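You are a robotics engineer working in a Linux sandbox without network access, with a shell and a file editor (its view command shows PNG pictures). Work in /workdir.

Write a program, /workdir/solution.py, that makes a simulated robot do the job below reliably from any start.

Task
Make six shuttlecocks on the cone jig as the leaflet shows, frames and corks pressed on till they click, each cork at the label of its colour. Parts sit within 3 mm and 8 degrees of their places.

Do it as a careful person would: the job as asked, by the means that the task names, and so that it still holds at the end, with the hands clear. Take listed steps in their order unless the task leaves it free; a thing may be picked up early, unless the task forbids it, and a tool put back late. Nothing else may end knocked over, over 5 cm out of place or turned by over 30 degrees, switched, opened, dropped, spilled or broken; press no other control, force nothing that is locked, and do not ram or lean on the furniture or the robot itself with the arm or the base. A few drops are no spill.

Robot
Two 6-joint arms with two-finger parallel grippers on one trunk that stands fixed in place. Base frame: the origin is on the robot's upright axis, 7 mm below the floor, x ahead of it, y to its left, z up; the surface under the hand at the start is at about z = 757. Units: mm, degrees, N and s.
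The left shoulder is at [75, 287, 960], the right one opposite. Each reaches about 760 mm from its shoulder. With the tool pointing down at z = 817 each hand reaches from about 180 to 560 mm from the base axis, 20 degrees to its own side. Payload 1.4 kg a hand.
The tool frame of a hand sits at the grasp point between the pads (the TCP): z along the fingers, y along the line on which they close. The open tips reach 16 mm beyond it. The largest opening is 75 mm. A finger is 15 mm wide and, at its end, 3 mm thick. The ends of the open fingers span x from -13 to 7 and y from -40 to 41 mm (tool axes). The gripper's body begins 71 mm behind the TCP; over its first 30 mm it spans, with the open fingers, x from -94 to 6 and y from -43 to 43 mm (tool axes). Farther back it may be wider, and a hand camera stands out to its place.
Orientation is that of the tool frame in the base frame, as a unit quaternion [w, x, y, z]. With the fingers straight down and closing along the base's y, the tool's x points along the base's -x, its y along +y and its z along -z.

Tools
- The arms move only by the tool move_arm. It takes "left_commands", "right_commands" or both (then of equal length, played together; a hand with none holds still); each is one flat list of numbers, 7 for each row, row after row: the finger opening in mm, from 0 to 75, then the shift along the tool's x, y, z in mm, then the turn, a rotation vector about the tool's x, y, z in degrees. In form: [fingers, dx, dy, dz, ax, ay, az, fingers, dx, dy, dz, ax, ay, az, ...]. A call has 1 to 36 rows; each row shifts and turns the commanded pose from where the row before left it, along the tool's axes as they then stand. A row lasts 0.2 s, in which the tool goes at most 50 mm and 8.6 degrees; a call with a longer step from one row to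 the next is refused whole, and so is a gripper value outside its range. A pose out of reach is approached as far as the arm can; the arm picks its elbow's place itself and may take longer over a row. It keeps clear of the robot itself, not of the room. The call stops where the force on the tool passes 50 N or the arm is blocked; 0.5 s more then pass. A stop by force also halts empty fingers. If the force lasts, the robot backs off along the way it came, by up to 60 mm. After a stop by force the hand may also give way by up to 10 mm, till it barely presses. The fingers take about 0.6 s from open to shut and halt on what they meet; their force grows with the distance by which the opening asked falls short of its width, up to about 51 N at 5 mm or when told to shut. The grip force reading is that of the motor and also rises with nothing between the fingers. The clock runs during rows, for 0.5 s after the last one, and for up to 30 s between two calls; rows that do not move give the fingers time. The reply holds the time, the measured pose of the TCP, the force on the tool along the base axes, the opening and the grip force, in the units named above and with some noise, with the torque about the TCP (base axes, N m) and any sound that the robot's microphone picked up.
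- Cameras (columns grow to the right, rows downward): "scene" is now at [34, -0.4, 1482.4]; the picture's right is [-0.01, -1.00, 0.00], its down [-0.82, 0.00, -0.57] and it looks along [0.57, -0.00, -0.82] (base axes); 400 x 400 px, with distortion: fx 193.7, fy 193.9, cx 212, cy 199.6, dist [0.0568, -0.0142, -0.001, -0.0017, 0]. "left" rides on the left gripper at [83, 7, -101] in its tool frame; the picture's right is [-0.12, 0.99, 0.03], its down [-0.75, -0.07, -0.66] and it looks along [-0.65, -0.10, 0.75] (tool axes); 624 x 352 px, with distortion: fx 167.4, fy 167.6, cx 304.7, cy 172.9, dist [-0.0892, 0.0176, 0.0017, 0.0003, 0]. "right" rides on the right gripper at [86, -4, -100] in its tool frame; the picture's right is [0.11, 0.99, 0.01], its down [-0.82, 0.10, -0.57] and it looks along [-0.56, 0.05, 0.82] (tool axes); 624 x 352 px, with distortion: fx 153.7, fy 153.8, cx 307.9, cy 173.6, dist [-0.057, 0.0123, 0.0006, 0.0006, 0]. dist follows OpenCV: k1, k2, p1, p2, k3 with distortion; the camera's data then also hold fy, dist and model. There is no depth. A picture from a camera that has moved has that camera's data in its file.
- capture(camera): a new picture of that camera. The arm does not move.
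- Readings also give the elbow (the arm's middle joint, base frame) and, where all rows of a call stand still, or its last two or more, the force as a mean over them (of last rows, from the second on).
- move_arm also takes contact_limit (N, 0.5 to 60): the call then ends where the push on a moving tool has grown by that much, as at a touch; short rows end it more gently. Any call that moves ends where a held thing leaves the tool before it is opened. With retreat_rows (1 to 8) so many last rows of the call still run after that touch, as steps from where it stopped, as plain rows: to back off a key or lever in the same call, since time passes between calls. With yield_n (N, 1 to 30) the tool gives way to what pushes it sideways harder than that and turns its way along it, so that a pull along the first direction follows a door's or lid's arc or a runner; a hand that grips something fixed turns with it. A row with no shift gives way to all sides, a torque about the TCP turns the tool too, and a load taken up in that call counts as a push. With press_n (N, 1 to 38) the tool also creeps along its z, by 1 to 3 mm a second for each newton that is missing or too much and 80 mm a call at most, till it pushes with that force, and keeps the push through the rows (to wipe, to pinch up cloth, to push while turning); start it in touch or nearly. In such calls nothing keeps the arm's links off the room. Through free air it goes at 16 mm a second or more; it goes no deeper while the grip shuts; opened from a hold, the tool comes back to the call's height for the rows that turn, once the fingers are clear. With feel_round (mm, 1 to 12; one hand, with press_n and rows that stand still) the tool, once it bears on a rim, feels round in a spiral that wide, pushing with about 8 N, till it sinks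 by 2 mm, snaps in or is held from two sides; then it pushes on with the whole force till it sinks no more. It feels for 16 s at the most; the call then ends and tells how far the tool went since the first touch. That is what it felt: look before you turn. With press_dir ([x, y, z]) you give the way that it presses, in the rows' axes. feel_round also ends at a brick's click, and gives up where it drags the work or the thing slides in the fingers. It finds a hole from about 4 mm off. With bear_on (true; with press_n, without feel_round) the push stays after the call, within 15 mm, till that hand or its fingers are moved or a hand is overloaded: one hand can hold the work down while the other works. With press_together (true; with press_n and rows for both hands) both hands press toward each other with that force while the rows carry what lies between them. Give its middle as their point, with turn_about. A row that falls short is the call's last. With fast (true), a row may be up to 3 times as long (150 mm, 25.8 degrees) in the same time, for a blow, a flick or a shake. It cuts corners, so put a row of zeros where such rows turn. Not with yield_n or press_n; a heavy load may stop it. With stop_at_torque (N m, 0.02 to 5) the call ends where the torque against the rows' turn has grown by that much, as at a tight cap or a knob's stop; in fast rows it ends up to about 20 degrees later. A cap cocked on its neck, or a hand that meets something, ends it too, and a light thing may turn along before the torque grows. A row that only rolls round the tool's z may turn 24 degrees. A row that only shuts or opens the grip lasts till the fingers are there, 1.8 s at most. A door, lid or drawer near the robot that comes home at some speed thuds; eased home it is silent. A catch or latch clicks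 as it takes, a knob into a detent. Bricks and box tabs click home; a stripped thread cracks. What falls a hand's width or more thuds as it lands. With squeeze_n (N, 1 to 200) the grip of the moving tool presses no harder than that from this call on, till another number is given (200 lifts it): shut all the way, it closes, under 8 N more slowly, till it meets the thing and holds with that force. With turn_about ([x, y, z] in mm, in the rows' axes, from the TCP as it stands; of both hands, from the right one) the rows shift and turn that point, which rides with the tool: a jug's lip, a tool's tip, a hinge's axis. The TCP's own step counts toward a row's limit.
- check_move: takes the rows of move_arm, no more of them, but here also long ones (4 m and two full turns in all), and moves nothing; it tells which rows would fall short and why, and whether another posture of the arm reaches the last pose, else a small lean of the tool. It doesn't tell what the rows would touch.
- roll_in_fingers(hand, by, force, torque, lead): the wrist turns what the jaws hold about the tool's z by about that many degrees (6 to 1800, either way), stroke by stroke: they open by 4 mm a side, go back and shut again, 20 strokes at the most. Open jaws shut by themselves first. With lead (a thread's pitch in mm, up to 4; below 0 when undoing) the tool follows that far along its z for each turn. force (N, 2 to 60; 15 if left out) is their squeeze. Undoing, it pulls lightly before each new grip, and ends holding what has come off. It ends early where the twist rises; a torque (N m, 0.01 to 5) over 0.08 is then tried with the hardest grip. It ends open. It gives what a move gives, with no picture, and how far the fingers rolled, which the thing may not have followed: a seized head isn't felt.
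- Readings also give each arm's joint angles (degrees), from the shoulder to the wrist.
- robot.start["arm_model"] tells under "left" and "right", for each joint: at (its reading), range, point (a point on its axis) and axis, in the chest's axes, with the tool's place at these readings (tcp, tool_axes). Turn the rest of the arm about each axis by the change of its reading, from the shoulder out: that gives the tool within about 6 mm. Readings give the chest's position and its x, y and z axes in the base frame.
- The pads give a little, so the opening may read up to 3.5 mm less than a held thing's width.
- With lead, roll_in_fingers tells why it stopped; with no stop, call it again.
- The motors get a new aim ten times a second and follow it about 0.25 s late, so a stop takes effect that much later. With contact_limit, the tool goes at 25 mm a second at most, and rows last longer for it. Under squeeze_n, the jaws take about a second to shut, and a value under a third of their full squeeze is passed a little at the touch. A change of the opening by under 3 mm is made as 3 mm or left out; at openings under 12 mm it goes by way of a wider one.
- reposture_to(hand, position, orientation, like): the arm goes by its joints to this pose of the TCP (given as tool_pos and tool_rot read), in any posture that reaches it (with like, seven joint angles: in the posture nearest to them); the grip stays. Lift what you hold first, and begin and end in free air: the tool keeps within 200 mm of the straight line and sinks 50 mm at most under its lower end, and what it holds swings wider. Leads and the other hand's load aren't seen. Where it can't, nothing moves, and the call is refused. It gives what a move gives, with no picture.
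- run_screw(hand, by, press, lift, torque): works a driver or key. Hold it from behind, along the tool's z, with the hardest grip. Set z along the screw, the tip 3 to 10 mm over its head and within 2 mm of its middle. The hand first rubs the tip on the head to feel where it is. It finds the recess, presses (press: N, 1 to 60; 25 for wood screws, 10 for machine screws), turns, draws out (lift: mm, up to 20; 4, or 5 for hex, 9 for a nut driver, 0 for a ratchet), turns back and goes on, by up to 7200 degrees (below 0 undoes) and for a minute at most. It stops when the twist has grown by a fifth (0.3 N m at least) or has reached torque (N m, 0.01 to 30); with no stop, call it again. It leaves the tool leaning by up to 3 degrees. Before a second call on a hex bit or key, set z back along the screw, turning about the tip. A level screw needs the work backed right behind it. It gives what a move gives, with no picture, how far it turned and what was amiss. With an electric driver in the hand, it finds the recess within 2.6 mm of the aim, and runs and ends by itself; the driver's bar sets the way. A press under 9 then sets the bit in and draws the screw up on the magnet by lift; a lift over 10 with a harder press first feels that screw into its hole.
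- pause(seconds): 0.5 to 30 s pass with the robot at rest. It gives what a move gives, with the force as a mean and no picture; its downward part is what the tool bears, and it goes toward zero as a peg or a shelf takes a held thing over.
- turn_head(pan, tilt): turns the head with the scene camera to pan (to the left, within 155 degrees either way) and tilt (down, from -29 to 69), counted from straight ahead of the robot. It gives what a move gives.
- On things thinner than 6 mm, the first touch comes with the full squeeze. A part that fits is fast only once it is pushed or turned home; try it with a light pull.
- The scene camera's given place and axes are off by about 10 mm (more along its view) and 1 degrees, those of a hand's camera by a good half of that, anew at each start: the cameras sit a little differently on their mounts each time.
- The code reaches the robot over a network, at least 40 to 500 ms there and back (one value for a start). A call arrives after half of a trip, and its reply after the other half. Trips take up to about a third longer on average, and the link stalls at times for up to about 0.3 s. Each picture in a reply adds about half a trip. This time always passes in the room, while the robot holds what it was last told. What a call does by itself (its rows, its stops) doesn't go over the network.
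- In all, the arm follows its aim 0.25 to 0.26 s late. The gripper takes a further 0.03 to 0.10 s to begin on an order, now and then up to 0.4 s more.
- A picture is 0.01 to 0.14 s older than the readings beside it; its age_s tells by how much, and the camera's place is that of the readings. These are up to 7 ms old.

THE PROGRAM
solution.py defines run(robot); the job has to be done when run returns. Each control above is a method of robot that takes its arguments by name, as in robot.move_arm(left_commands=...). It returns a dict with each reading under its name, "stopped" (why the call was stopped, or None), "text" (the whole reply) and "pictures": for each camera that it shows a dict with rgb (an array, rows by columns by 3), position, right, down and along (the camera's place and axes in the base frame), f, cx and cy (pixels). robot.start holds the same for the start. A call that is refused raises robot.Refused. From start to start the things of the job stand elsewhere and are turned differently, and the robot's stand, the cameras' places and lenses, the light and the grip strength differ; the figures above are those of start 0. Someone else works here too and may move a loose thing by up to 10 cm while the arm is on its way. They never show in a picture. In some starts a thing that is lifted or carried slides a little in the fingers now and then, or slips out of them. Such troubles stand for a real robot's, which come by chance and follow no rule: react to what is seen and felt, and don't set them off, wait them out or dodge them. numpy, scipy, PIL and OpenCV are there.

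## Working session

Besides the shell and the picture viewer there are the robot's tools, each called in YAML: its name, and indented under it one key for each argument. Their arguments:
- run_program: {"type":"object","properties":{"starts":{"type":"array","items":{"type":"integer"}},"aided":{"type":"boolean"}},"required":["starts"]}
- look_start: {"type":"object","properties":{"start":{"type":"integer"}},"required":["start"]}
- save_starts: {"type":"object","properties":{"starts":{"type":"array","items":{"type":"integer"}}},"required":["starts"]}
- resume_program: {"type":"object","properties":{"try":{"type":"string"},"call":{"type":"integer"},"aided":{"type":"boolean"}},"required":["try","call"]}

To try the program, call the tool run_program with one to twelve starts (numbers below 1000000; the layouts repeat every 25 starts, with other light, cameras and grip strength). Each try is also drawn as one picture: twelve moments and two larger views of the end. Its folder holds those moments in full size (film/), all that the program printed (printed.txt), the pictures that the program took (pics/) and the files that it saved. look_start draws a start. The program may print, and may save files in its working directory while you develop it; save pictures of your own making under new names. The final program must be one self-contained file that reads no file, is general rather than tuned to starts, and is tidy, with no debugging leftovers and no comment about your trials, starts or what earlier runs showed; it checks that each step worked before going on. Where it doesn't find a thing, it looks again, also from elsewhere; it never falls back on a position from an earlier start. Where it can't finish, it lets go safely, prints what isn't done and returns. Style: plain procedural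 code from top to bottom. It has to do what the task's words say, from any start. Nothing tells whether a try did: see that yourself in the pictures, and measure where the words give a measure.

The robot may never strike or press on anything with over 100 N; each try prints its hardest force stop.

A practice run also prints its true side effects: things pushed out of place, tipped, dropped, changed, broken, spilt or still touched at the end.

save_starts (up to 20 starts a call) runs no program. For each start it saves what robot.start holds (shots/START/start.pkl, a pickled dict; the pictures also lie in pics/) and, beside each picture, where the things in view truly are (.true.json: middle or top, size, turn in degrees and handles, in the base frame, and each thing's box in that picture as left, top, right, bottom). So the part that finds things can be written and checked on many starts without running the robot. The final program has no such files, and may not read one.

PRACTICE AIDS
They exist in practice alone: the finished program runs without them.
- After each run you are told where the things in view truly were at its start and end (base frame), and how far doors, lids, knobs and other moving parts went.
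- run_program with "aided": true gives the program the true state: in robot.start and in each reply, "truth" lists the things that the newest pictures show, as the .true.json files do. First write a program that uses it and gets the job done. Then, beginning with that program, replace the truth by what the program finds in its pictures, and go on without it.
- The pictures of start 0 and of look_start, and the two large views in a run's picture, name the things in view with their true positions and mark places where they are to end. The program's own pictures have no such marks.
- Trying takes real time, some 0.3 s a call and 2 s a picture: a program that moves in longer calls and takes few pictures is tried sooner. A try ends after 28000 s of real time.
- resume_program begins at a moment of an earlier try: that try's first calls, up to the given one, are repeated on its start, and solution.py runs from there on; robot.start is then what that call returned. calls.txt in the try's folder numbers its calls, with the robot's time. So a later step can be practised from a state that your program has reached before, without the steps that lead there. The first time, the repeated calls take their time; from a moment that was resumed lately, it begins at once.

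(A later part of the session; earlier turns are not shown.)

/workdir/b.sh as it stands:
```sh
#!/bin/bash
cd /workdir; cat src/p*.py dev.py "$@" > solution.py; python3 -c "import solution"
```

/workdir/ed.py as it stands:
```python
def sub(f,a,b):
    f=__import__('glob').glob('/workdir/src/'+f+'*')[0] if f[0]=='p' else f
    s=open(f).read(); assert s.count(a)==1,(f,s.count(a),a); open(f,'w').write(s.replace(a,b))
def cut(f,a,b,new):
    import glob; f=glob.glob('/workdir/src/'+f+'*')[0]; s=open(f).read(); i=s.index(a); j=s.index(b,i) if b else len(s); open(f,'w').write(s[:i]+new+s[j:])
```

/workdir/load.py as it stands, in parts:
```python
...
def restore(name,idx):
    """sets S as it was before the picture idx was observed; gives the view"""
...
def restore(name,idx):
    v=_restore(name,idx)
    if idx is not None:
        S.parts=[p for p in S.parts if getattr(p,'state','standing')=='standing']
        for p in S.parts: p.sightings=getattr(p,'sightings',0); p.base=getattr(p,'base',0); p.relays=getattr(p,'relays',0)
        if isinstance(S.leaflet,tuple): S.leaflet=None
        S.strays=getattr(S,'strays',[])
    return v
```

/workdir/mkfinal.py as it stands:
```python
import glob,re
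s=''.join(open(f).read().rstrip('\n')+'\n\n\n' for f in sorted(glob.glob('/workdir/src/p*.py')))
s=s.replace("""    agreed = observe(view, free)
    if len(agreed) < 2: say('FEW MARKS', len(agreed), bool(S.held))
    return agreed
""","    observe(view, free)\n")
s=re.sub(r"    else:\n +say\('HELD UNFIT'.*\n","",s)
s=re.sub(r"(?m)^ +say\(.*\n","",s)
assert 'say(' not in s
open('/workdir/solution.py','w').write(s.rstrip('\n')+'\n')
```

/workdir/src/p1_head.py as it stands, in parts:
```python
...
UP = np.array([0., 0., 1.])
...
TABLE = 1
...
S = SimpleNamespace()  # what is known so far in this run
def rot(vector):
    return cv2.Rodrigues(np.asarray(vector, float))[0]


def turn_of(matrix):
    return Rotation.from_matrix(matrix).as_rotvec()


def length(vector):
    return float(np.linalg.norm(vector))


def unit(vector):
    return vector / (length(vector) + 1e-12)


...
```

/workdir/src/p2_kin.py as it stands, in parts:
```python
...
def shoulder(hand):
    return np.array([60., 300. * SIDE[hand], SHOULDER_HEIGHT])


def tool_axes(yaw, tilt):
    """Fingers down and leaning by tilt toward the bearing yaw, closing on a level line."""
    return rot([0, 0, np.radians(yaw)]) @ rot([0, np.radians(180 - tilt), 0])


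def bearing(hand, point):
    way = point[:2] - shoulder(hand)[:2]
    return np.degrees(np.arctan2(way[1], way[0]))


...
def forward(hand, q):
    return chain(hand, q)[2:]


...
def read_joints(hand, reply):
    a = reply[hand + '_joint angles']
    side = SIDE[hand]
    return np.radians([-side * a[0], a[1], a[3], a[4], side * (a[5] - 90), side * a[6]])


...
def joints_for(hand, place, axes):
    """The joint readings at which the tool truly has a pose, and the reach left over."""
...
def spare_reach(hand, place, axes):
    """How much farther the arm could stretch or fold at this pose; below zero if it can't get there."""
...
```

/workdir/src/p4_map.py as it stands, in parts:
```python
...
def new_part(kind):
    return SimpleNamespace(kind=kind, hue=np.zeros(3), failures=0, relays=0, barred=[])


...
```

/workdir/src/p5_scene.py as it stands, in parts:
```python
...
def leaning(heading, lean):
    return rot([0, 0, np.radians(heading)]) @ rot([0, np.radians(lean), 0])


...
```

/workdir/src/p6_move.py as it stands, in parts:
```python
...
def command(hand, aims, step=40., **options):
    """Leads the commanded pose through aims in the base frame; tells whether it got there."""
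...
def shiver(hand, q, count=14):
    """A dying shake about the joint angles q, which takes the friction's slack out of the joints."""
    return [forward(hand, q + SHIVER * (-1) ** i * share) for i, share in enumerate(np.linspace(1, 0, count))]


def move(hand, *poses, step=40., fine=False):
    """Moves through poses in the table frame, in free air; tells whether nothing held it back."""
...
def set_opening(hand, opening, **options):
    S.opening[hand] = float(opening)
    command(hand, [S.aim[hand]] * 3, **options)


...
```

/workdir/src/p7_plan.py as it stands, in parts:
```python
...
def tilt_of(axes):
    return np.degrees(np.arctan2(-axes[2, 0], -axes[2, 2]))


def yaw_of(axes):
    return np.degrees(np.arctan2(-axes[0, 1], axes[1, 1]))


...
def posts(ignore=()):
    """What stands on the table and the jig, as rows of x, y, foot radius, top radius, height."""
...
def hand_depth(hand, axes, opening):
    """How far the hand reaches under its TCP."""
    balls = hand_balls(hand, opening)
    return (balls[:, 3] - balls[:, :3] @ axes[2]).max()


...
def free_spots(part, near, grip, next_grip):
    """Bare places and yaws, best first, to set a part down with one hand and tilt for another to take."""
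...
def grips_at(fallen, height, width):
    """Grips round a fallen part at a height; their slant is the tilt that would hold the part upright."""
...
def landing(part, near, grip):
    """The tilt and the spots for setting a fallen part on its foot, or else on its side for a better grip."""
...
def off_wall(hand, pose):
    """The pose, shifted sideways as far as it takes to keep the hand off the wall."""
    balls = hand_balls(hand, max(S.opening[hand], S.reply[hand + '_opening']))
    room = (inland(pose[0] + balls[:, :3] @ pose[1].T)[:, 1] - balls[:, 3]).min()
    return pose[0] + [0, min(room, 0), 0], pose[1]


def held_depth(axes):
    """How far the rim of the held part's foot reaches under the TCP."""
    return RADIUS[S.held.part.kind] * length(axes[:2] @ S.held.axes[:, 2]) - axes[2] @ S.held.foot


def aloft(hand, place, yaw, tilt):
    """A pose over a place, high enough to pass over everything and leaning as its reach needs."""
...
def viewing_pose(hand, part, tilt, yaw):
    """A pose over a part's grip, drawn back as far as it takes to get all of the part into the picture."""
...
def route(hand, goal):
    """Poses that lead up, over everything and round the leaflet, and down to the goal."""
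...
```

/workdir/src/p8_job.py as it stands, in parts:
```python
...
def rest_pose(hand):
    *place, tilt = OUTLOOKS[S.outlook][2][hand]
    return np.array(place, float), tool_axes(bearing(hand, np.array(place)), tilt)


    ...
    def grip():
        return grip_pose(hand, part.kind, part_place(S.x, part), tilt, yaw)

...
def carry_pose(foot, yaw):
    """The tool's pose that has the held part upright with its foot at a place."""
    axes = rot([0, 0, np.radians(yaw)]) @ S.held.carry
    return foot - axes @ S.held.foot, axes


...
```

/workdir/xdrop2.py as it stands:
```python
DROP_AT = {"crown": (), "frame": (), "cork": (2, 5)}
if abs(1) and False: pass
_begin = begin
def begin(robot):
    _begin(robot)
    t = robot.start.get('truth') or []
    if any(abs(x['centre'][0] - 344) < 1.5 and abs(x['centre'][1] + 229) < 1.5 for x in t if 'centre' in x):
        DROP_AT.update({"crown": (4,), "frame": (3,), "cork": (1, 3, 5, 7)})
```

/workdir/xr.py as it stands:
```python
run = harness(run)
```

```bash
cd /workdir && cp -r src old/src045 && cat > e27.py <<'EOF'
from ed import sub, cut
cut('p7', "def aloft(", "def viewing_pose(", '''def aloft(hand, place, yaw, tilt):
    """A pose over a place, high enough to pass over everything and leaning outward as its reach needs."""
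    hinge = rot([0, 0, np.radians(bearing(hand, place))])[:, 1]
    for lean in np.arange(tilt, max(tilt, 12) + 45, 3):
        axes = rot(np.radians(tilt - lean) * hinge) @ tool_axes(yaw, tilt)
        below = max(18., hand_depth(hand, axes, S.opening[hand]), held_depth(axes) if S.held else 0)
        pose = off_wall(hand, (np.r_[place[:2], max(place[2], posts()[:, 4].max() + below + 30)], axes))
        if spare_reach(hand, *pose) > 4:
            return pose
        if lean > max(tilt, 30):
            place = place + 10 * unit(np.r_[(shoulder(hand) - place)[:2], 0])
    return pose


''')
sub('p7', "    body = [(x, 43, z, 2) for x in (-94, -44, 6) for z in (-71, -110, -160)]\n",
 "    body = [(x, y, z, 2) for x, y in ((-94, 14), (-94, 43), (-44, 43), (6, 43)) for z in (-71, -110, -160)]\n")
sub('p6', '''def glide(hand, way):
''', '''def unwind(hand, pose):
    """Goes to a pose by the joints, the shoulder rising first, so that none of them comes to its end."""
    now, goal = read_joints(hand, S.reply), joints_for(hand, *pose)[0]
    shares = np.linspace(0, 1, 30)[:, None] ** [2, .7, 1.3, 1, 1, 1]
    command(hand, [forward(hand, q) for q in now + shares * (goal - now)] + shiver(hand, goal), step=25.)


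def glide(hand, way):
''')
sub('p8', '''        move(hand, *route(hand, rest_pose(hand)), step=25., fine=True)
''', '''        if not move(hand, *route(hand, rest_pose(hand)), step=25., fine=True):
            unwind(hand, rest_pose(hand))
''')
sub('p8', '''        set_opening(hand, grip.opening)
''', '''        S.bad_grips.append(grip.pose)
        set_opening(hand, grip.opening)
''')
sub('p7', '''            grips.append(SimpleNamespace(hand=hand, pose=pose''', '''            cost += sum(15 for place, bad in S.bad_grips
                        if length(place - pose[0]) < 20 and length(turn_of(bad.T @ turn)) < .5)
            grips.append(SimpleNamespace(hand=hand, pose=pose''')
sub('p4', "    S.spots, S.parts, S.strays, S.leaflet = list(spots), [], [], None\n", "    S.spots, S.parts, S.strays, S.bad_grips, S.leaflet = list(spots), [], [], [], None\n")
EOF
python3 e27.py; sed -i "s/        S.strays=getattr(S,'strays',\[\])/        S.strays=getattr(S,'strays',[]); S.bad_grips=getattr(S,'bad_grips',[])/" load.py; cat > t99.py <<'EOF'
from load import *
def say(*a): pass
v=restore('045_start363',[j for j in restore('045_start363',None) if j<=583][-1])
ax=leaning(-90,110); f=SimpleNamespace(kind='cork',place=np.array([399,316.6,15.9]),axes=ax); S.strays=[]
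for g in sorted(grips_at(f,11.,26.),key=lambda g:g.cost)[:4]: print(g.hand,round(g.cost,1),g.slant,round(tilt_of(g.pose[1])),round(yaw_of(g.pose[1])-bearing(g.hand,g.pose[0])), landing(new_part('cork'),f.place,g))
v=restore('045_start356',614)
spots=free_spots(S.held.part,np.array([529,-142,23.]),('right',52,True),('right',48,True)); print(spots)
foot,yaw=spots[0]
for p in route('right',carry_pose(foot+40*UP,yaw)): print(p[0].round(),np.degrees(joints_for('right',*p)[0]).round(),round(spare_reach('right',*p)))
v=restore('045_start356',[j for j in restore('045_start356',None) if j>=630][0])
now,goal=read_joints('right',S.reply),joints_for('right',*rest_pose('right'))[0]
print([ (forward('right',q)[0]-S.x[TABLE]*UP).round().tolist() for q in (now+np.linspace(0,1,30)[:,None]**[2,.7,1.3,1,1,1]*(goal-now))[::4]])
EOF
python3 t99.py
```

```text
left 10.3 -68 45 77 (np.int64(-36), [(array([400., 320.,   0.]), np.float64(48.3664606634298)), (array([400., 340.,   0.]), np.float64(51.709836807756936)), (array([420., 340.,   0.]), np.float64(51.34019174590991))])
left 13.2 -76 37 77 (np.int64(-36), [(array([400., 320.,   0.]), np.float64(48.3664606634298)), (array([400., 340.,   0.]), np.float64(51.709836807756936)), (array([420., 340.,   0.]), np.float64(51.34019174590991))])
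left 14.7 -76 37 77 (np.int64(-36), [(array([400., 320.,   0.]), np.float64(48.3664606634298)), (array([400., 340.,   0.]), np.float64(51.709836807756936)), (array([420., 340.,   0.]), np.float64(51.34019174590991))])
left 14.8 -68 45 77 (np.int64(-36), [(array([400., 320.,   0.]), np.float64(48.3664606634298)), (array([400., 340.,   0.]), np.float64(51.709836807756936)), (array([420., 340.,   0.]), np.float64(51.34019174590991))])
[(array([ 540., -380.,    0.]), np.float64(-99.46232220802561)), (array([ 540., -400.,    0.]), np.float64(-101.76828893202064)), (array([ 560., -300.,    0.]), np.float64(-90.0))]
[ 527. -145.  154.] [ 18.  52.  45.  70.  -1. -15.] 11
[ 527. -145.  154.] [ 18.  52.  45.  70.  -1. -15.] 11
[ 532. -163.  154.] [ 16.  51.  48.  69.  -3. -21.] 14
[ 537. -181.  154.] [ 14.  50.  50.  68.  -5. -27.] 16
[ 540. -200.  154.] [ 12.  45.  59.  62.  -8. -32.] 28
[ 543. -218.  154.] [ 11.  42.  65.  57. -12. -38.] 39
[ 545. -237.  154.] [  9.  40.  69.  54. -16. -44.] 48
[ 547. -255.  154.] [  9.  38.  72.  52. -21. -50.] 54
[ 547. -274.  154.] [  8.  38.  73.  52. -26. -56.] 57
[ 547. -293.  154.] [  7.  38.  73.  53. -31. -63.] 56
[ 547. -311.  154.] [  6.  39.  72.  56. -36. -70.] 53
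[ 545. -330.  154.] [  5.  42.  68.  62. -40. -78.] 45
[ 543. -348.  154.] [  4.  46.  62.  69. -44. -87.] 34
[ 540. -366.  154.] [  3.  52.  53.  80. -48. -97.] 19
[ 527. -383.  154.] [   2.   49.   60.   80.  -51. -109.] 29
[ 527. -383.  154.] [   2.   49.   60.   80.  -51. -109.] 29
[ 537. -385.   40.] [   2.   66.   55.   73.  -50. -108.] 22
[[289.0, -297.0, 65.0], [291.0, -277.0, 120.0], [280.0, -274.0, 149.0], [274.0, -278.0, 175.0], [272.0, -289.0, 201.0], [273.0, -312.0, 230.0], [271.0, -347.0, 263.0], [258.0, -393.0, 302.0]]
```

```bash
cd /workdir && sed -i 's/^DROP_AT = .*/DROP_AT = {"crown": (), "frame": (4,), "cork": (2, 5)}/' xdrop2.py && ./b.sh xdrop.py xdrop2.py xr.py && echo built
```

```text
built
```

run_program:
  starts: [356,363,364,365,366,367]
  aided: true

```text
start 356: the program ran to its end; ended at 2656 s after 1166 calls; force stops 0; side effects: none; picture: runs/046_start356/film.png
truly, at the start (base frame, mm): feather crown middle [344.0, -229.0, 764.0], turned -80.0 degrees; feather crown middle [330.0, 277.0, 764.0], turned -169.0 degrees; feather crown middle [408.0, 246.0, 764.0], turned -140.0 degrees; feather crown middle [442.0, 348.0, 764.0], turned 11.0 degrees; feather crown middle [516.0, 305.0, 764.0], turned -144.0 degrees; feather crown middle [471.0, -198.0, 764.0], turned -158.0 degrees; nylon frame middle [275.0, -27.0, 765.0], turned 143.0 degrees; green-striped cork middle [498.0, -313.0, 756.0], turned -125.0 degrees; nylon frame middle [303.0, -133.0, 765.0], turned -94.0 degrees; green-striped cork middle [336.0, -367.0, 756.0], turned 103.0 degrees; nylon frame middle [403.0, -144.0, 765.0], turned -67.0 degrees; blue-striped cork middle [422.0, -317.0, 756.0], turned 162.0 degrees; nylon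 frame middle [326.0, 103.0, 765.0], turned 160.0 degrees; blue-striped cork middle [634.0, -322.0, 756.0], turned 151.0 degrees; nylon frame middle [553.0, -151.0, 765.0], turned -148.0 degrees; red-striped cork middle [499.0, -491.0, 756.0], turned 43.0 degrees
truly, at the end (base frame, mm): feather crown middle [436.0, -57.0, 779.0], turned -58.0 degrees; feather crown middle [531.0, 29.0, 779.0], turned 173.0 degrees; feather crown middle [450.0, 129.0, 779.0], turned -157.0 degrees; feather crown middle [443.0, 36.0, 779.0], turned -33.0 degrees; feather crown middle [537.0, 122.0, 779.0], turned -170.0 degrees; feather crown middle [524.0, -64.0, 779.0], turned -144.0 degrees; nylon frame middle [443.0, 36.0, 814.0], turned 163.0 degrees; green-striped cork middle [488.0, 109.0, 768.0], turned -138.0 degrees; nylon frame middle [450.0, 129.0, 814.0], turned -57.0 degrees; green-striped cork middle [450.0, 129.0, 840.0], turned -166.0 degrees; nylon frame middle [436.0, -57.0, 814.0], turned -59.0 degrees; blue-striped cork middle [443.0, 36.0, 840.0], turned -155.0 degrees; nylon frame middle [537.0, 122.0, 814.0], turned 168.0 degrees; blue-striped cork middle [531.0, 29.0, 840.0], turned -172.0 degrees; nylon frame middle [524.0, -64.0, 814.0], turned -138.0 degrees; red-striped cork middle [436.0, -57.0, 840.0], turned 98.0 degrees
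Not done: the far cone at the green label lacks its cork.

start 363: the program ran to its end; ended at 1506 s after 699 calls; force stops 0; side effects: none; picture: runs/046_start363/film.png
truly, at the start (base frame, mm): feather crown middle [261.0, 22.0, 759.0], turned -91.0 degrees; feather crown middle [595.0, -160.0, 759.0], turned 15.0 degrees; feather crown middle [367.0, 308.0, 759.0], turned -11.0 degrees; feather crown middle [277.0, 414.0, 759.0], turned 3.0 degrees; feather crown middle [279.0, 307.0, 759.0], turned -153.0 degrees; feather crown middle [503.0, 391.0, 759.0], turned -127.0 degrees; nylon frame middle [284.0, -64.0, 759.0], turned -112.0 degrees; green-striped cork middle [488.0, -223.0, 751.0], turned 155.0 degrees; nylon frame middle [315.0, -124.0, 759.0], turned 12.0 degrees; green-striped cork middle [500.0, -142.0, 751.0], turned 22.0 degrees; nylon frame middle [463.0, -78.0, 759.0], turned -13.0 degrees; blue-striped cork middle [457.0, -278.0, 751.0], turned 17.0 degrees; nylon frame middle [376.0, -125.0, 759.0], turned 151.0 degrees; blue-striped cork middle [397.0, -281.0, 751.0], turned -121.0 degrees; nylon frame middle [540.0, -60.0, 759.0], turned 46.0 degrees; red-striped cork middle [353.0, -213.0, 751.0], turned 102.0 degrees
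truly, at the end (base frame, mm): feather crown middle [392.0, 190.0, 773.0], turned -47.0 degrees; feather crown middle [412.0, 10.0, 773.0], turned 43.0 degrees; feather crown middle [497.0, 19.0, 773.0], turned -50.0 degrees; feather crown middle [402.0, 101.0, 773.0], turned -57.0 degrees; feather crown middle [477.0, 199.0, 773.0], turned -166.0 degrees; feather crown middle [487.0, 110.0, 773.0], turned -163.0 degrees; nylon frame middle [477.0, 199.0, 808.0], turned -65.0 degrees; green-striped cork middle [477.0, 199.0, 832.0], turned -122.0 degrees; nylon frame middle [392.0, 190.0, 808.0], turned 30.0 degrees; green-striped cork middle [392.0, 190.0, 832.0], turned 96.0 degrees; nylon frame middle [412.0, 10.0, 808.0], turned -2.0 degrees; blue-striped cork middle [487.0, 110.0, 832.0], turned 96.0 degrees; nylon frame middle [497.0, 19.0, 808.0], turned 170.0 degrees; blue-striped cork middle [402.0, 101.0, 832.0], turned -75.0 degrees; nylon frame middle [402.0, 101.0, 808.0], turned 69.0 degrees; red-striped cork middle [412.0, 10.0, 832.0], turned 127.0 degrees

start 364: the program ran to its end; ended at 2094 s after 871 calls; force stops 0; side effects: none; picture: runs/046_start364/film.png
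truly, at the start (base frame, mm): feather crown middle [428.0, -193.0, 781.0], turned 93.0 degrees; feather crown middle [633.0, -244.0, 781.0], turned -66.0 degrees; feather crown middle [452.0, 274.0, 781.0], turned -127.0 degrees; feather crown middle [558.0, 386.0, 781.0], turned 74.0 degrees; feather crown middle [632.0, -120.0, 781.0], turned 25.0 degrees; feather crown middle [332.0, 122.0, 781.0], turned -81.0 degrees; nylon frame middle [363.0, -2.0, 781.0], turned -128.0 degrees; green-striped cork middle [401.0, -354.0, 772.0], turned 22.0 degrees; nylon frame middle [333.0, -171.0, 781.0], turned -133.0 degrees; green-striped cork middle [573.0, -336.0, 772.0], turned -49.0 degrees; nylon frame middle [512.0, -113.0, 781.0], turned 137.0 degrees; blue-striped cork middle [374.0, -293.0, 772.0], turned -98.0 degrees; nylon frame middle [273.0, 394.0, 781.0], turned 155.0 degrees; blue-striped cork middle [424.0, -264.0, 772.0], turned -79.0 degrees; nylon frame middle [634.0, 262.0, 781.0], turned 80.0 degrees; red-striped cork middle [694.0, -173.0, 772.0], turned -61.0 degrees
truly, at the end (base frame, mm): feather crown middle [473.0, -26.0, 797.0], turned 109.0 degrees; feather crown middle [465.0, 76.0, 797.0], turned -32.0 degrees; feather crown middle [552.0, 186.0, 797.0], turned -135.0 degrees; feather crown middle [455.0, 179.0, 797.0], turned 75.0 degrees; feather crown middle [569.0, -19.0, 797.0], turned 41.0 degrees; feather crown middle [561.0, 84.0, 797.0], turned -67.0 degrees; nylon frame middle [455.0, 179.0, 836.0], turned -87.0 degrees; green-striped cork middle [455.0, 179.0, 864.0], turned 115.0 degrees; nylon frame middle [569.0, -19.0, 836.0], turned -131.0 degrees; green-striped cork middle [552.0, 186.0, 864.0], turned 38.0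 degrees; nylon frame middle [473.0, -26.0, 836.0], turned 147.0 degrees; blue-striped cork middle [465.0, 76.0, 864.0], turned -57.0 degrees; nylon frame middle [465.0, 76.0, 836.0], turned 101.0 degrees; blue-striped cork middle [561.0, 84.0, 864.0], turned -5.0 degrees; nylon frame middle [561.0, 84.0, 836.0], turned 58.0 degrees; red-striped cork middle [473.0, -26.0, 864.0], turned -55.0 degrees
Not done: the far cone at the red label lacks its cork.

start 365: the program ran to its end; ended at 2097 s after 745 calls; force stops 0; side effects: batch frame on the floor; picture: runs/046_start365/film.png
truly, at the start (base frame, mm): feather crown middle [330.0, 58.0, 778.0], turned -109.0 degrees; feather crown middle [527.0, -150.0, 778.0], turned -4.0 degrees; feather crown middle [537.0, 249.0, 778.0], turned 59.0 degrees; feather crown middle [456.0, 399.0, 778.0], turned -62.0 degrees; feather crown middle [622.0, 259.0, 778.0], turned -12.0 degrees; feather crown middle [390.0, -253.0, 778.0], turned -37.0 degrees; nylon frame middle [392.0, -171.0, 778.0], turned 173.0 degrees; green-striped cork middle [353.0, -354.0, 769.0], turned -126.0 degrees; nylon frame middle [353.0, 324.0, 778.0], turned -119.0 degrees; green-striped cork middle [488.0, -445.0, 769.0], turned -79.0 degrees; nylon frame middle [362.0, 189.0, 778.0], turned 10.0 degrees; blue-striped cork middle [464.0, -389.0, 769.0], turned 23.0 degrees; nylon frame middle [498.0, -244.0, 778.0], turned -161.0 degrees; blue-striped cork middle [515.0, -303.0, 769.0], turned -165.0 degrees; nylon frame middle [661.0, -124.0, 778.0], turned -24.0 degrees; red-striped cork middle [614.0, -266.0, 769.0], turned -155.0 degrees
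truly, at the end (base frame, mm): feather crown middle [492.0, 153.0, 793.0], turned -86.0 degrees; feather crown middle [592.0, -42.0, 793.0], turned 5.0 degrees; feather crown middle [494.0, 54.0, 793.0], turned 29.0 degrees; feather crown middle [585.0, 155.0, 793.0], turned -88.0 degrees; feather crown middle [589.0, 57.0, 793.0], turned -33.0 degrees; feather crown middle [498.0, -45.0, 793.0], turned -14.0 degrees; nylon frame middle [585.0, 155.0, 831.0], turned -148.0 degrees; green-striped cork middle [542.0, 59.0, 782.0], turned -44.0 degrees; green-striped cork middle [585.0, 155.0, 858.0], turned 18.0 degrees; nylon frame middle [589.0, 57.0, 831.0], turned 4.0 degrees; blue-striped cork middle [589.0, 57.0, 858.0], turned 121.0 degrees; nylon frame middle [498.0, -45.0, 831.0], turned -137.0 degrees; blue-striped cork middle [494.0, 54.0, 858.0], turned -104.0 degrees; nylon frame middle [592.0, -42.0, 831.0], turned -17.0 degrees; red-striped cork middle [592.0, -42.0, 858.0], turned -133.0 degrees; nylon frame middle [494.0, 54.0, 831.0], turned -3.0 degrees
Not done: the near cone at the green label lacks its frame, cork.

start 366: the program ran to its end; ended at 1628 s after 653 calls; force stops 0; side effects: none; picture: runs/046_start366/film.png
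truly, at the start (base frame, mm): feather crown middle [596.0, 364.0, 765.0], turned -52.0 degrees; feather crown middle [373.0, 318.0, 765.0], turned -57.0 degrees; feather crown middle [380.0, 12.0, 765.0], turned 149.0 degrees; feather crown middle [396.0, -278.0, 765.0], turned 107.0 degrees; feather crown middle [615.0, 262.0, 765.0], turned 79.0 degrees; feather crown middle [760.0, 269.0, 765.0], turned 128.0 degrees; nylon frame middle [369.0, -117.0, 765.0], turned -78.0 degrees; green-striped cork middle [439.0, -376.0, 756.0], turned -108.0 degrees; nylon frame middle [498.0, 226.0, 765.0], turned 24.0 degrees; green-striped cork middle [327.0, -451.0, 756.0], turned 6.0 degrees; nylon frame middle [565.0, -170.0, 765.0], turned -86.0 degrees; blue-striped cork middle [671.0, -347.0, 756.0], turned 4.0 degrees; nylon frame middle [509.0, -180.0, 765.0], turned -27.0 degrees; blue-striped cork middle [554.0, -466.0, 756.0], turned 159.0 degrees; nylon frame middle [479.0, -264.0, 765.0], turned -73.0 degrees; red-striped cork middle [326.0, -277.0, 756.0], turned -173.0 degrees
truly, at the end (base frame, mm): feather crown middle [584.0, 13.0, 779.0], turned -89.0 degrees; feather crown middle [501.0, 111.0, 779.0], turned -84.0 degrees; feather crown middle [576.0, -80.0, 779.0], turned 127.0 degrees; feather crown middle [489.0, -74.0, 779.0], turned 132.0 degrees; feather crown middle [589.0, 105.0, 779.0], turned 64.0 degrees; feather crown middle [495.0, 19.0, 779.0], turned 96.0 degrees; nylon frame middle [589.0, 105.0, 814.0], turned -43.0 degrees; green-striped cork middle [589.0, 105.0, 840.0], turned -22.0 degrees; nylon frame middle [501.0, 111.0, 814.0], turned 14.0 degrees; green-striped cork middle [501.0, 111.0, 840.0], turned 108.0 degrees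; nylon frame middle [584.0, 13.0, 814.0], turned -72.0 degrees; blue-striped cork middle [584.0, 13.0, 840.0], turned 39.0 degrees; nylon frame middle [495.0, 19.0, 814.0], turned -7.0 degrees; blue-striped cork middle [495.0, 19.0, 840.0], turned -145.0 degrees; nylon frame middle [576.0, -80.0, 814.0], turned -53.0 degrees; red-striped cork middle [489.0, -74.0, 840.0], turned -116.0 degrees

start 367: the program ran to its end; ended at 2355 s after 953 calls; force stops 0; side effects: none; picture: runs/046_start367/film.png
truly, at the start (base frame, mm): feather crown middle [584.0, 373.0, 779.0], turned -56.0 degrees; feather crown middle [409.0, 388.0, 779.0], turned -66.0 degrees; feather crown middle [497.0, -238.0, 779.0], turned -157.0 degrees; feather crown middle [554.0, 250.0, 779.0], turned -106.0 degrees; feather crown middle [687.0, 306.0, 779.0], turned 106.0 degrees; feather crown middle [418.0, 255.0, 779.0], turned -143.0 degrees; nylon frame middle [362.0, -110.0, 779.0], turned 101.0 degrees; green-striped cork middle [522.0, -353.0, 770.0], turned -113.0 degrees; nylon frame middle [390.0, 91.0, 779.0], turned -65.0 degrees; green-striped cork middle [587.0, -361.0, 770.0], turned -25.0 degrees; nylon frame middle [494.0, -156.0, 779.0], turned -93.0 degrees; blue-striped cork middle [427.0, -295.0, 770.0], turned -10.0 degrees; nylon frame middle [417.0, -214.0, 779.0], turned -32.0 degrees; blue-striped cork middle [316.0, -157.0, 770.0], turned 78.0 degrees; nylon frame middle [643.0, -207.0, 779.0], turned 123.0 degrees; red-striped cork middle [481.0, -329.0, 770.0], turned 136.0 degrees
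truly, at the end (base frame, mm): feather crown middle [616.0, 143.0, 795.0], turned -74.0 degrees; feather crown middle [518.0, 153.0, 795.0], turned -88.0 degrees; feather crown middle [593.0, -62.0, 795.0], turned -146.0 degrees; feather crown middle [508.0, 51.0, 795.0], turned -136.0 degrees; feather crown middle [605.0, 40.0, 795.0], turned 79.0 degrees; feather crown middle [497.0, -52.0, 795.0], turned -175.0 degrees; nylon frame middle [518.0, 153.0, 834.0], turned -113.0 degrees; green-striped cork middle [616.0, 143.0, 863.0], turned -30.0 degrees; nylon frame middle [616.0, 143.0, 834.0], turned -48.0 degrees; green-striped cork middle [518.0, 153.0, 863.0], turned 28.0 degrees; nylon frame middle [593.0, -62.0, 834.0], turned -86.0 degrees; blue-striped cork middle [605.0, 40.0, 863.0], turned -42.0 degrees; nylon frame middle [605.0, 40.0, 834.0], turned -4.0 degrees; blue-striped cork middle [508.0, 51.0, 863.0], turned 111.0 degrees; nylon frame middle [508.0, 51.0, 834.0], turned 149.0 degrees; red-striped cork middle [593.0, -62.0, 863.0], turned 163.0 degrees
```

```bash
cd /workdir && rm -rf old/src046 && cp -r src old/src046 && python3 mkfinal.py && python3 -c "import solution" && wc solution.py && awk 'length>120{print FILENAME": "FNR": "length}' solution.py; python3 - <<'EOF'
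import ast,re,collections
src=open('/workdir/solution.py').read(); t=ast.parse(src)
loads=collections.Counter(n.id for n in ast.walk(t) if isinstance(n,ast.Name) and isinstance(n.ctx,ast.Load))
top=[]
for n in t.body:
    if isinstance(n,ast.FunctionDef): top.append(n.name)
    elif isinstance(n,ast.Assign): top+=[m.id for m in ast.walk(n.targets[0]) if isinstance(m,ast.Name)]
    elif isinstance(n,(ast.Import,ast.ImportFrom)): top+=[a.asname or a.name for a in n.names]
print('unused',[x for x in top if not loads[x]],'dups',[x for x,c in collections.Counter(top).items() if c>1])
import builtins
for f in t.body:
    if isinstance(f,ast.FunctionDef):
        st={n.id for n in ast.walk(f) if isinstance(n,ast.Name) and isinstance(n.ctx,ast.Store)}|{a.arg for a in ast.walk(f) if isinstance(a,ast.arg)}|{g.name for g in ast.walk(f) if isinstance(g,ast.FunctionDef) and g is not f}
        ld={n.id for n in ast.walk(f) if isinstance(n,ast.Name) and isinstance(n.ctx,ast.Load)}
        if st-ld-{'_'}: print('unused local',f.name,st-ld-{'_'})
        und=ld-st-set(top)-set(dir(builtins))
        if und: print('undefined',f.name,und)
sa={n.attr for n in ast.walk(t) if isinstance(n,ast.Attribute) and isinstance(n.value,ast.Name) and n.value.id=='S' and isinstance(n.ctx,ast.Store)}
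la={n.attr for n in ast.walk(t) if isinstance(n,ast.Attribute) and isinstance(n.value,ast.Name) and n.value.id=='S' and isinstance(n.ctx,ast.Load)}
print(sa^la)
print(re.findall(r'.*(?:truth|open\(|pickle|start \d|trial|debug).*',src)); print(re.findall(r'\n{4,}',src))
EOF
grep -n "#" solution.py | cut -c1-150
```

```text
 2116 12703 98122 solution.py
unused ['run'] dups []
set()
[]
[]
23:# Bodies of revolution, drawn from the bottom up. A layer is (form, lower radius, lower height,
24:# upper radius, upper height, brightness of its side, brightness of its top).
35:MARK = {'crown': 37., 'frame': 20., 'cork': 12., 'cone': 33.6, 'label': 0.}  # height measured
42:# The jig, from the middle of its six cones.
49:SEATED = {'cone': PLATE_TOP, 'crown': 14.2, 'frame': 50.6, 'cork': 85.7}  # height of each foot when home
50:LOOSE = {'crown': 0., 'frame': 2., 'cork': 3.}  # higher by this when it merely lies on its seat
51:ENTERED = {'crown': 2.9, 'frame': 3.2, 'cork': 3.3}  # at most this much higher before the press
52:PERCHED = {'crown': 5.2, 'frame': 4.6, 'cork': 5.6}  # higher by this when it stands on the rim
55:WALL_GAP = 6.  # from the table's left edge
57:# Ways to look over the table: the head's pan and tilt, and x, y, z and tilt of the waiting hands.
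62:# Poses from which the left hand looks at the jig, mirrored for the right one: x, y, z, tilt, swing.
65:# The arms.
73:JOINT_LIMITS = np.radians([140, 113, 156, 84, 80, 110])  # for poses at which work is done
75:STIFFNESS = np.array([75., 72., 72., 9.3, 9.3, 9.3]) * 1000  # N mm per radian
76:TRIM_LIMIT = .15  # radians; the most by which a joint makes up for an error of the arm's base
80:# Gripping: crowns by the collar, frames by the peg with the tips on the hub, and corks by their
81:# straight side with the tips on the table.
84:TIP_RISE = {'crown': 3., 'frame': 0., 'cork': 12.}  # how much higher the tips still get a hold
88:RELAY_COST = 8.  # of setting a part down on the way, in the units of best_yaw
92:WRIST_STRAIN = .3  # radians; not far beyond this the arm counts as blocked
94:# Parts that have fallen: the leans at which they come to rest, each with a step for its headings,
95:# the tool's tilts for setting them down, and the heights for gripping them, each with their width there.
98:TOPPLES = {'crown': 42, 'frame': 30, 'cork': 42}  # a part that is let go with more lean falls over
101:# Outline of the two fingers as the hand camera sees it: tool x, distance from the pad, tool z.
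108:# Layout of the filter's state, and of each arm's share of it.
119:S = SimpleNamespace()  # what is known so far in this run
146:# ---------------------------------------------------------------- kinematics
256:# ---------------------------------------------------------------- matching models with pictures
276:    r2 = np.minimum(x * x + y * y, lens.rim)  # the lens model holds only within the picture
578:# ---------------------------------------------------------------- the map
614:    S.stale = S.amiss = False  # whether a part may have moved, and whether one may have fallen
906:# ---------------------------------------------------------------- overview from the head camera
1082:# ---------------------------------------------------------------- finding parts that have fallen
1169:# ---------------------------------------------------------------- moving
1194:        shift = np.round((goal - place) @ axes, 1)  # the robot rounds rows like this
1282:# ---------------------------------------------------------------- planning
1485:        if spare > 4 and room > -8:  # a finger may brush the feathers
1597:# ---------------------------------------------------------------- looking around
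1613:    if S.astray[hand]:  # the robot's commanded pose is in doubt; in free air it equals the readings
1692:    if len(spots) > sum(len(KINDS) - seat.level for seat in S.seats) + 3:  # the leaflet may have been moved
1792:# ---------------------------------------------------------------- handling the parts
```

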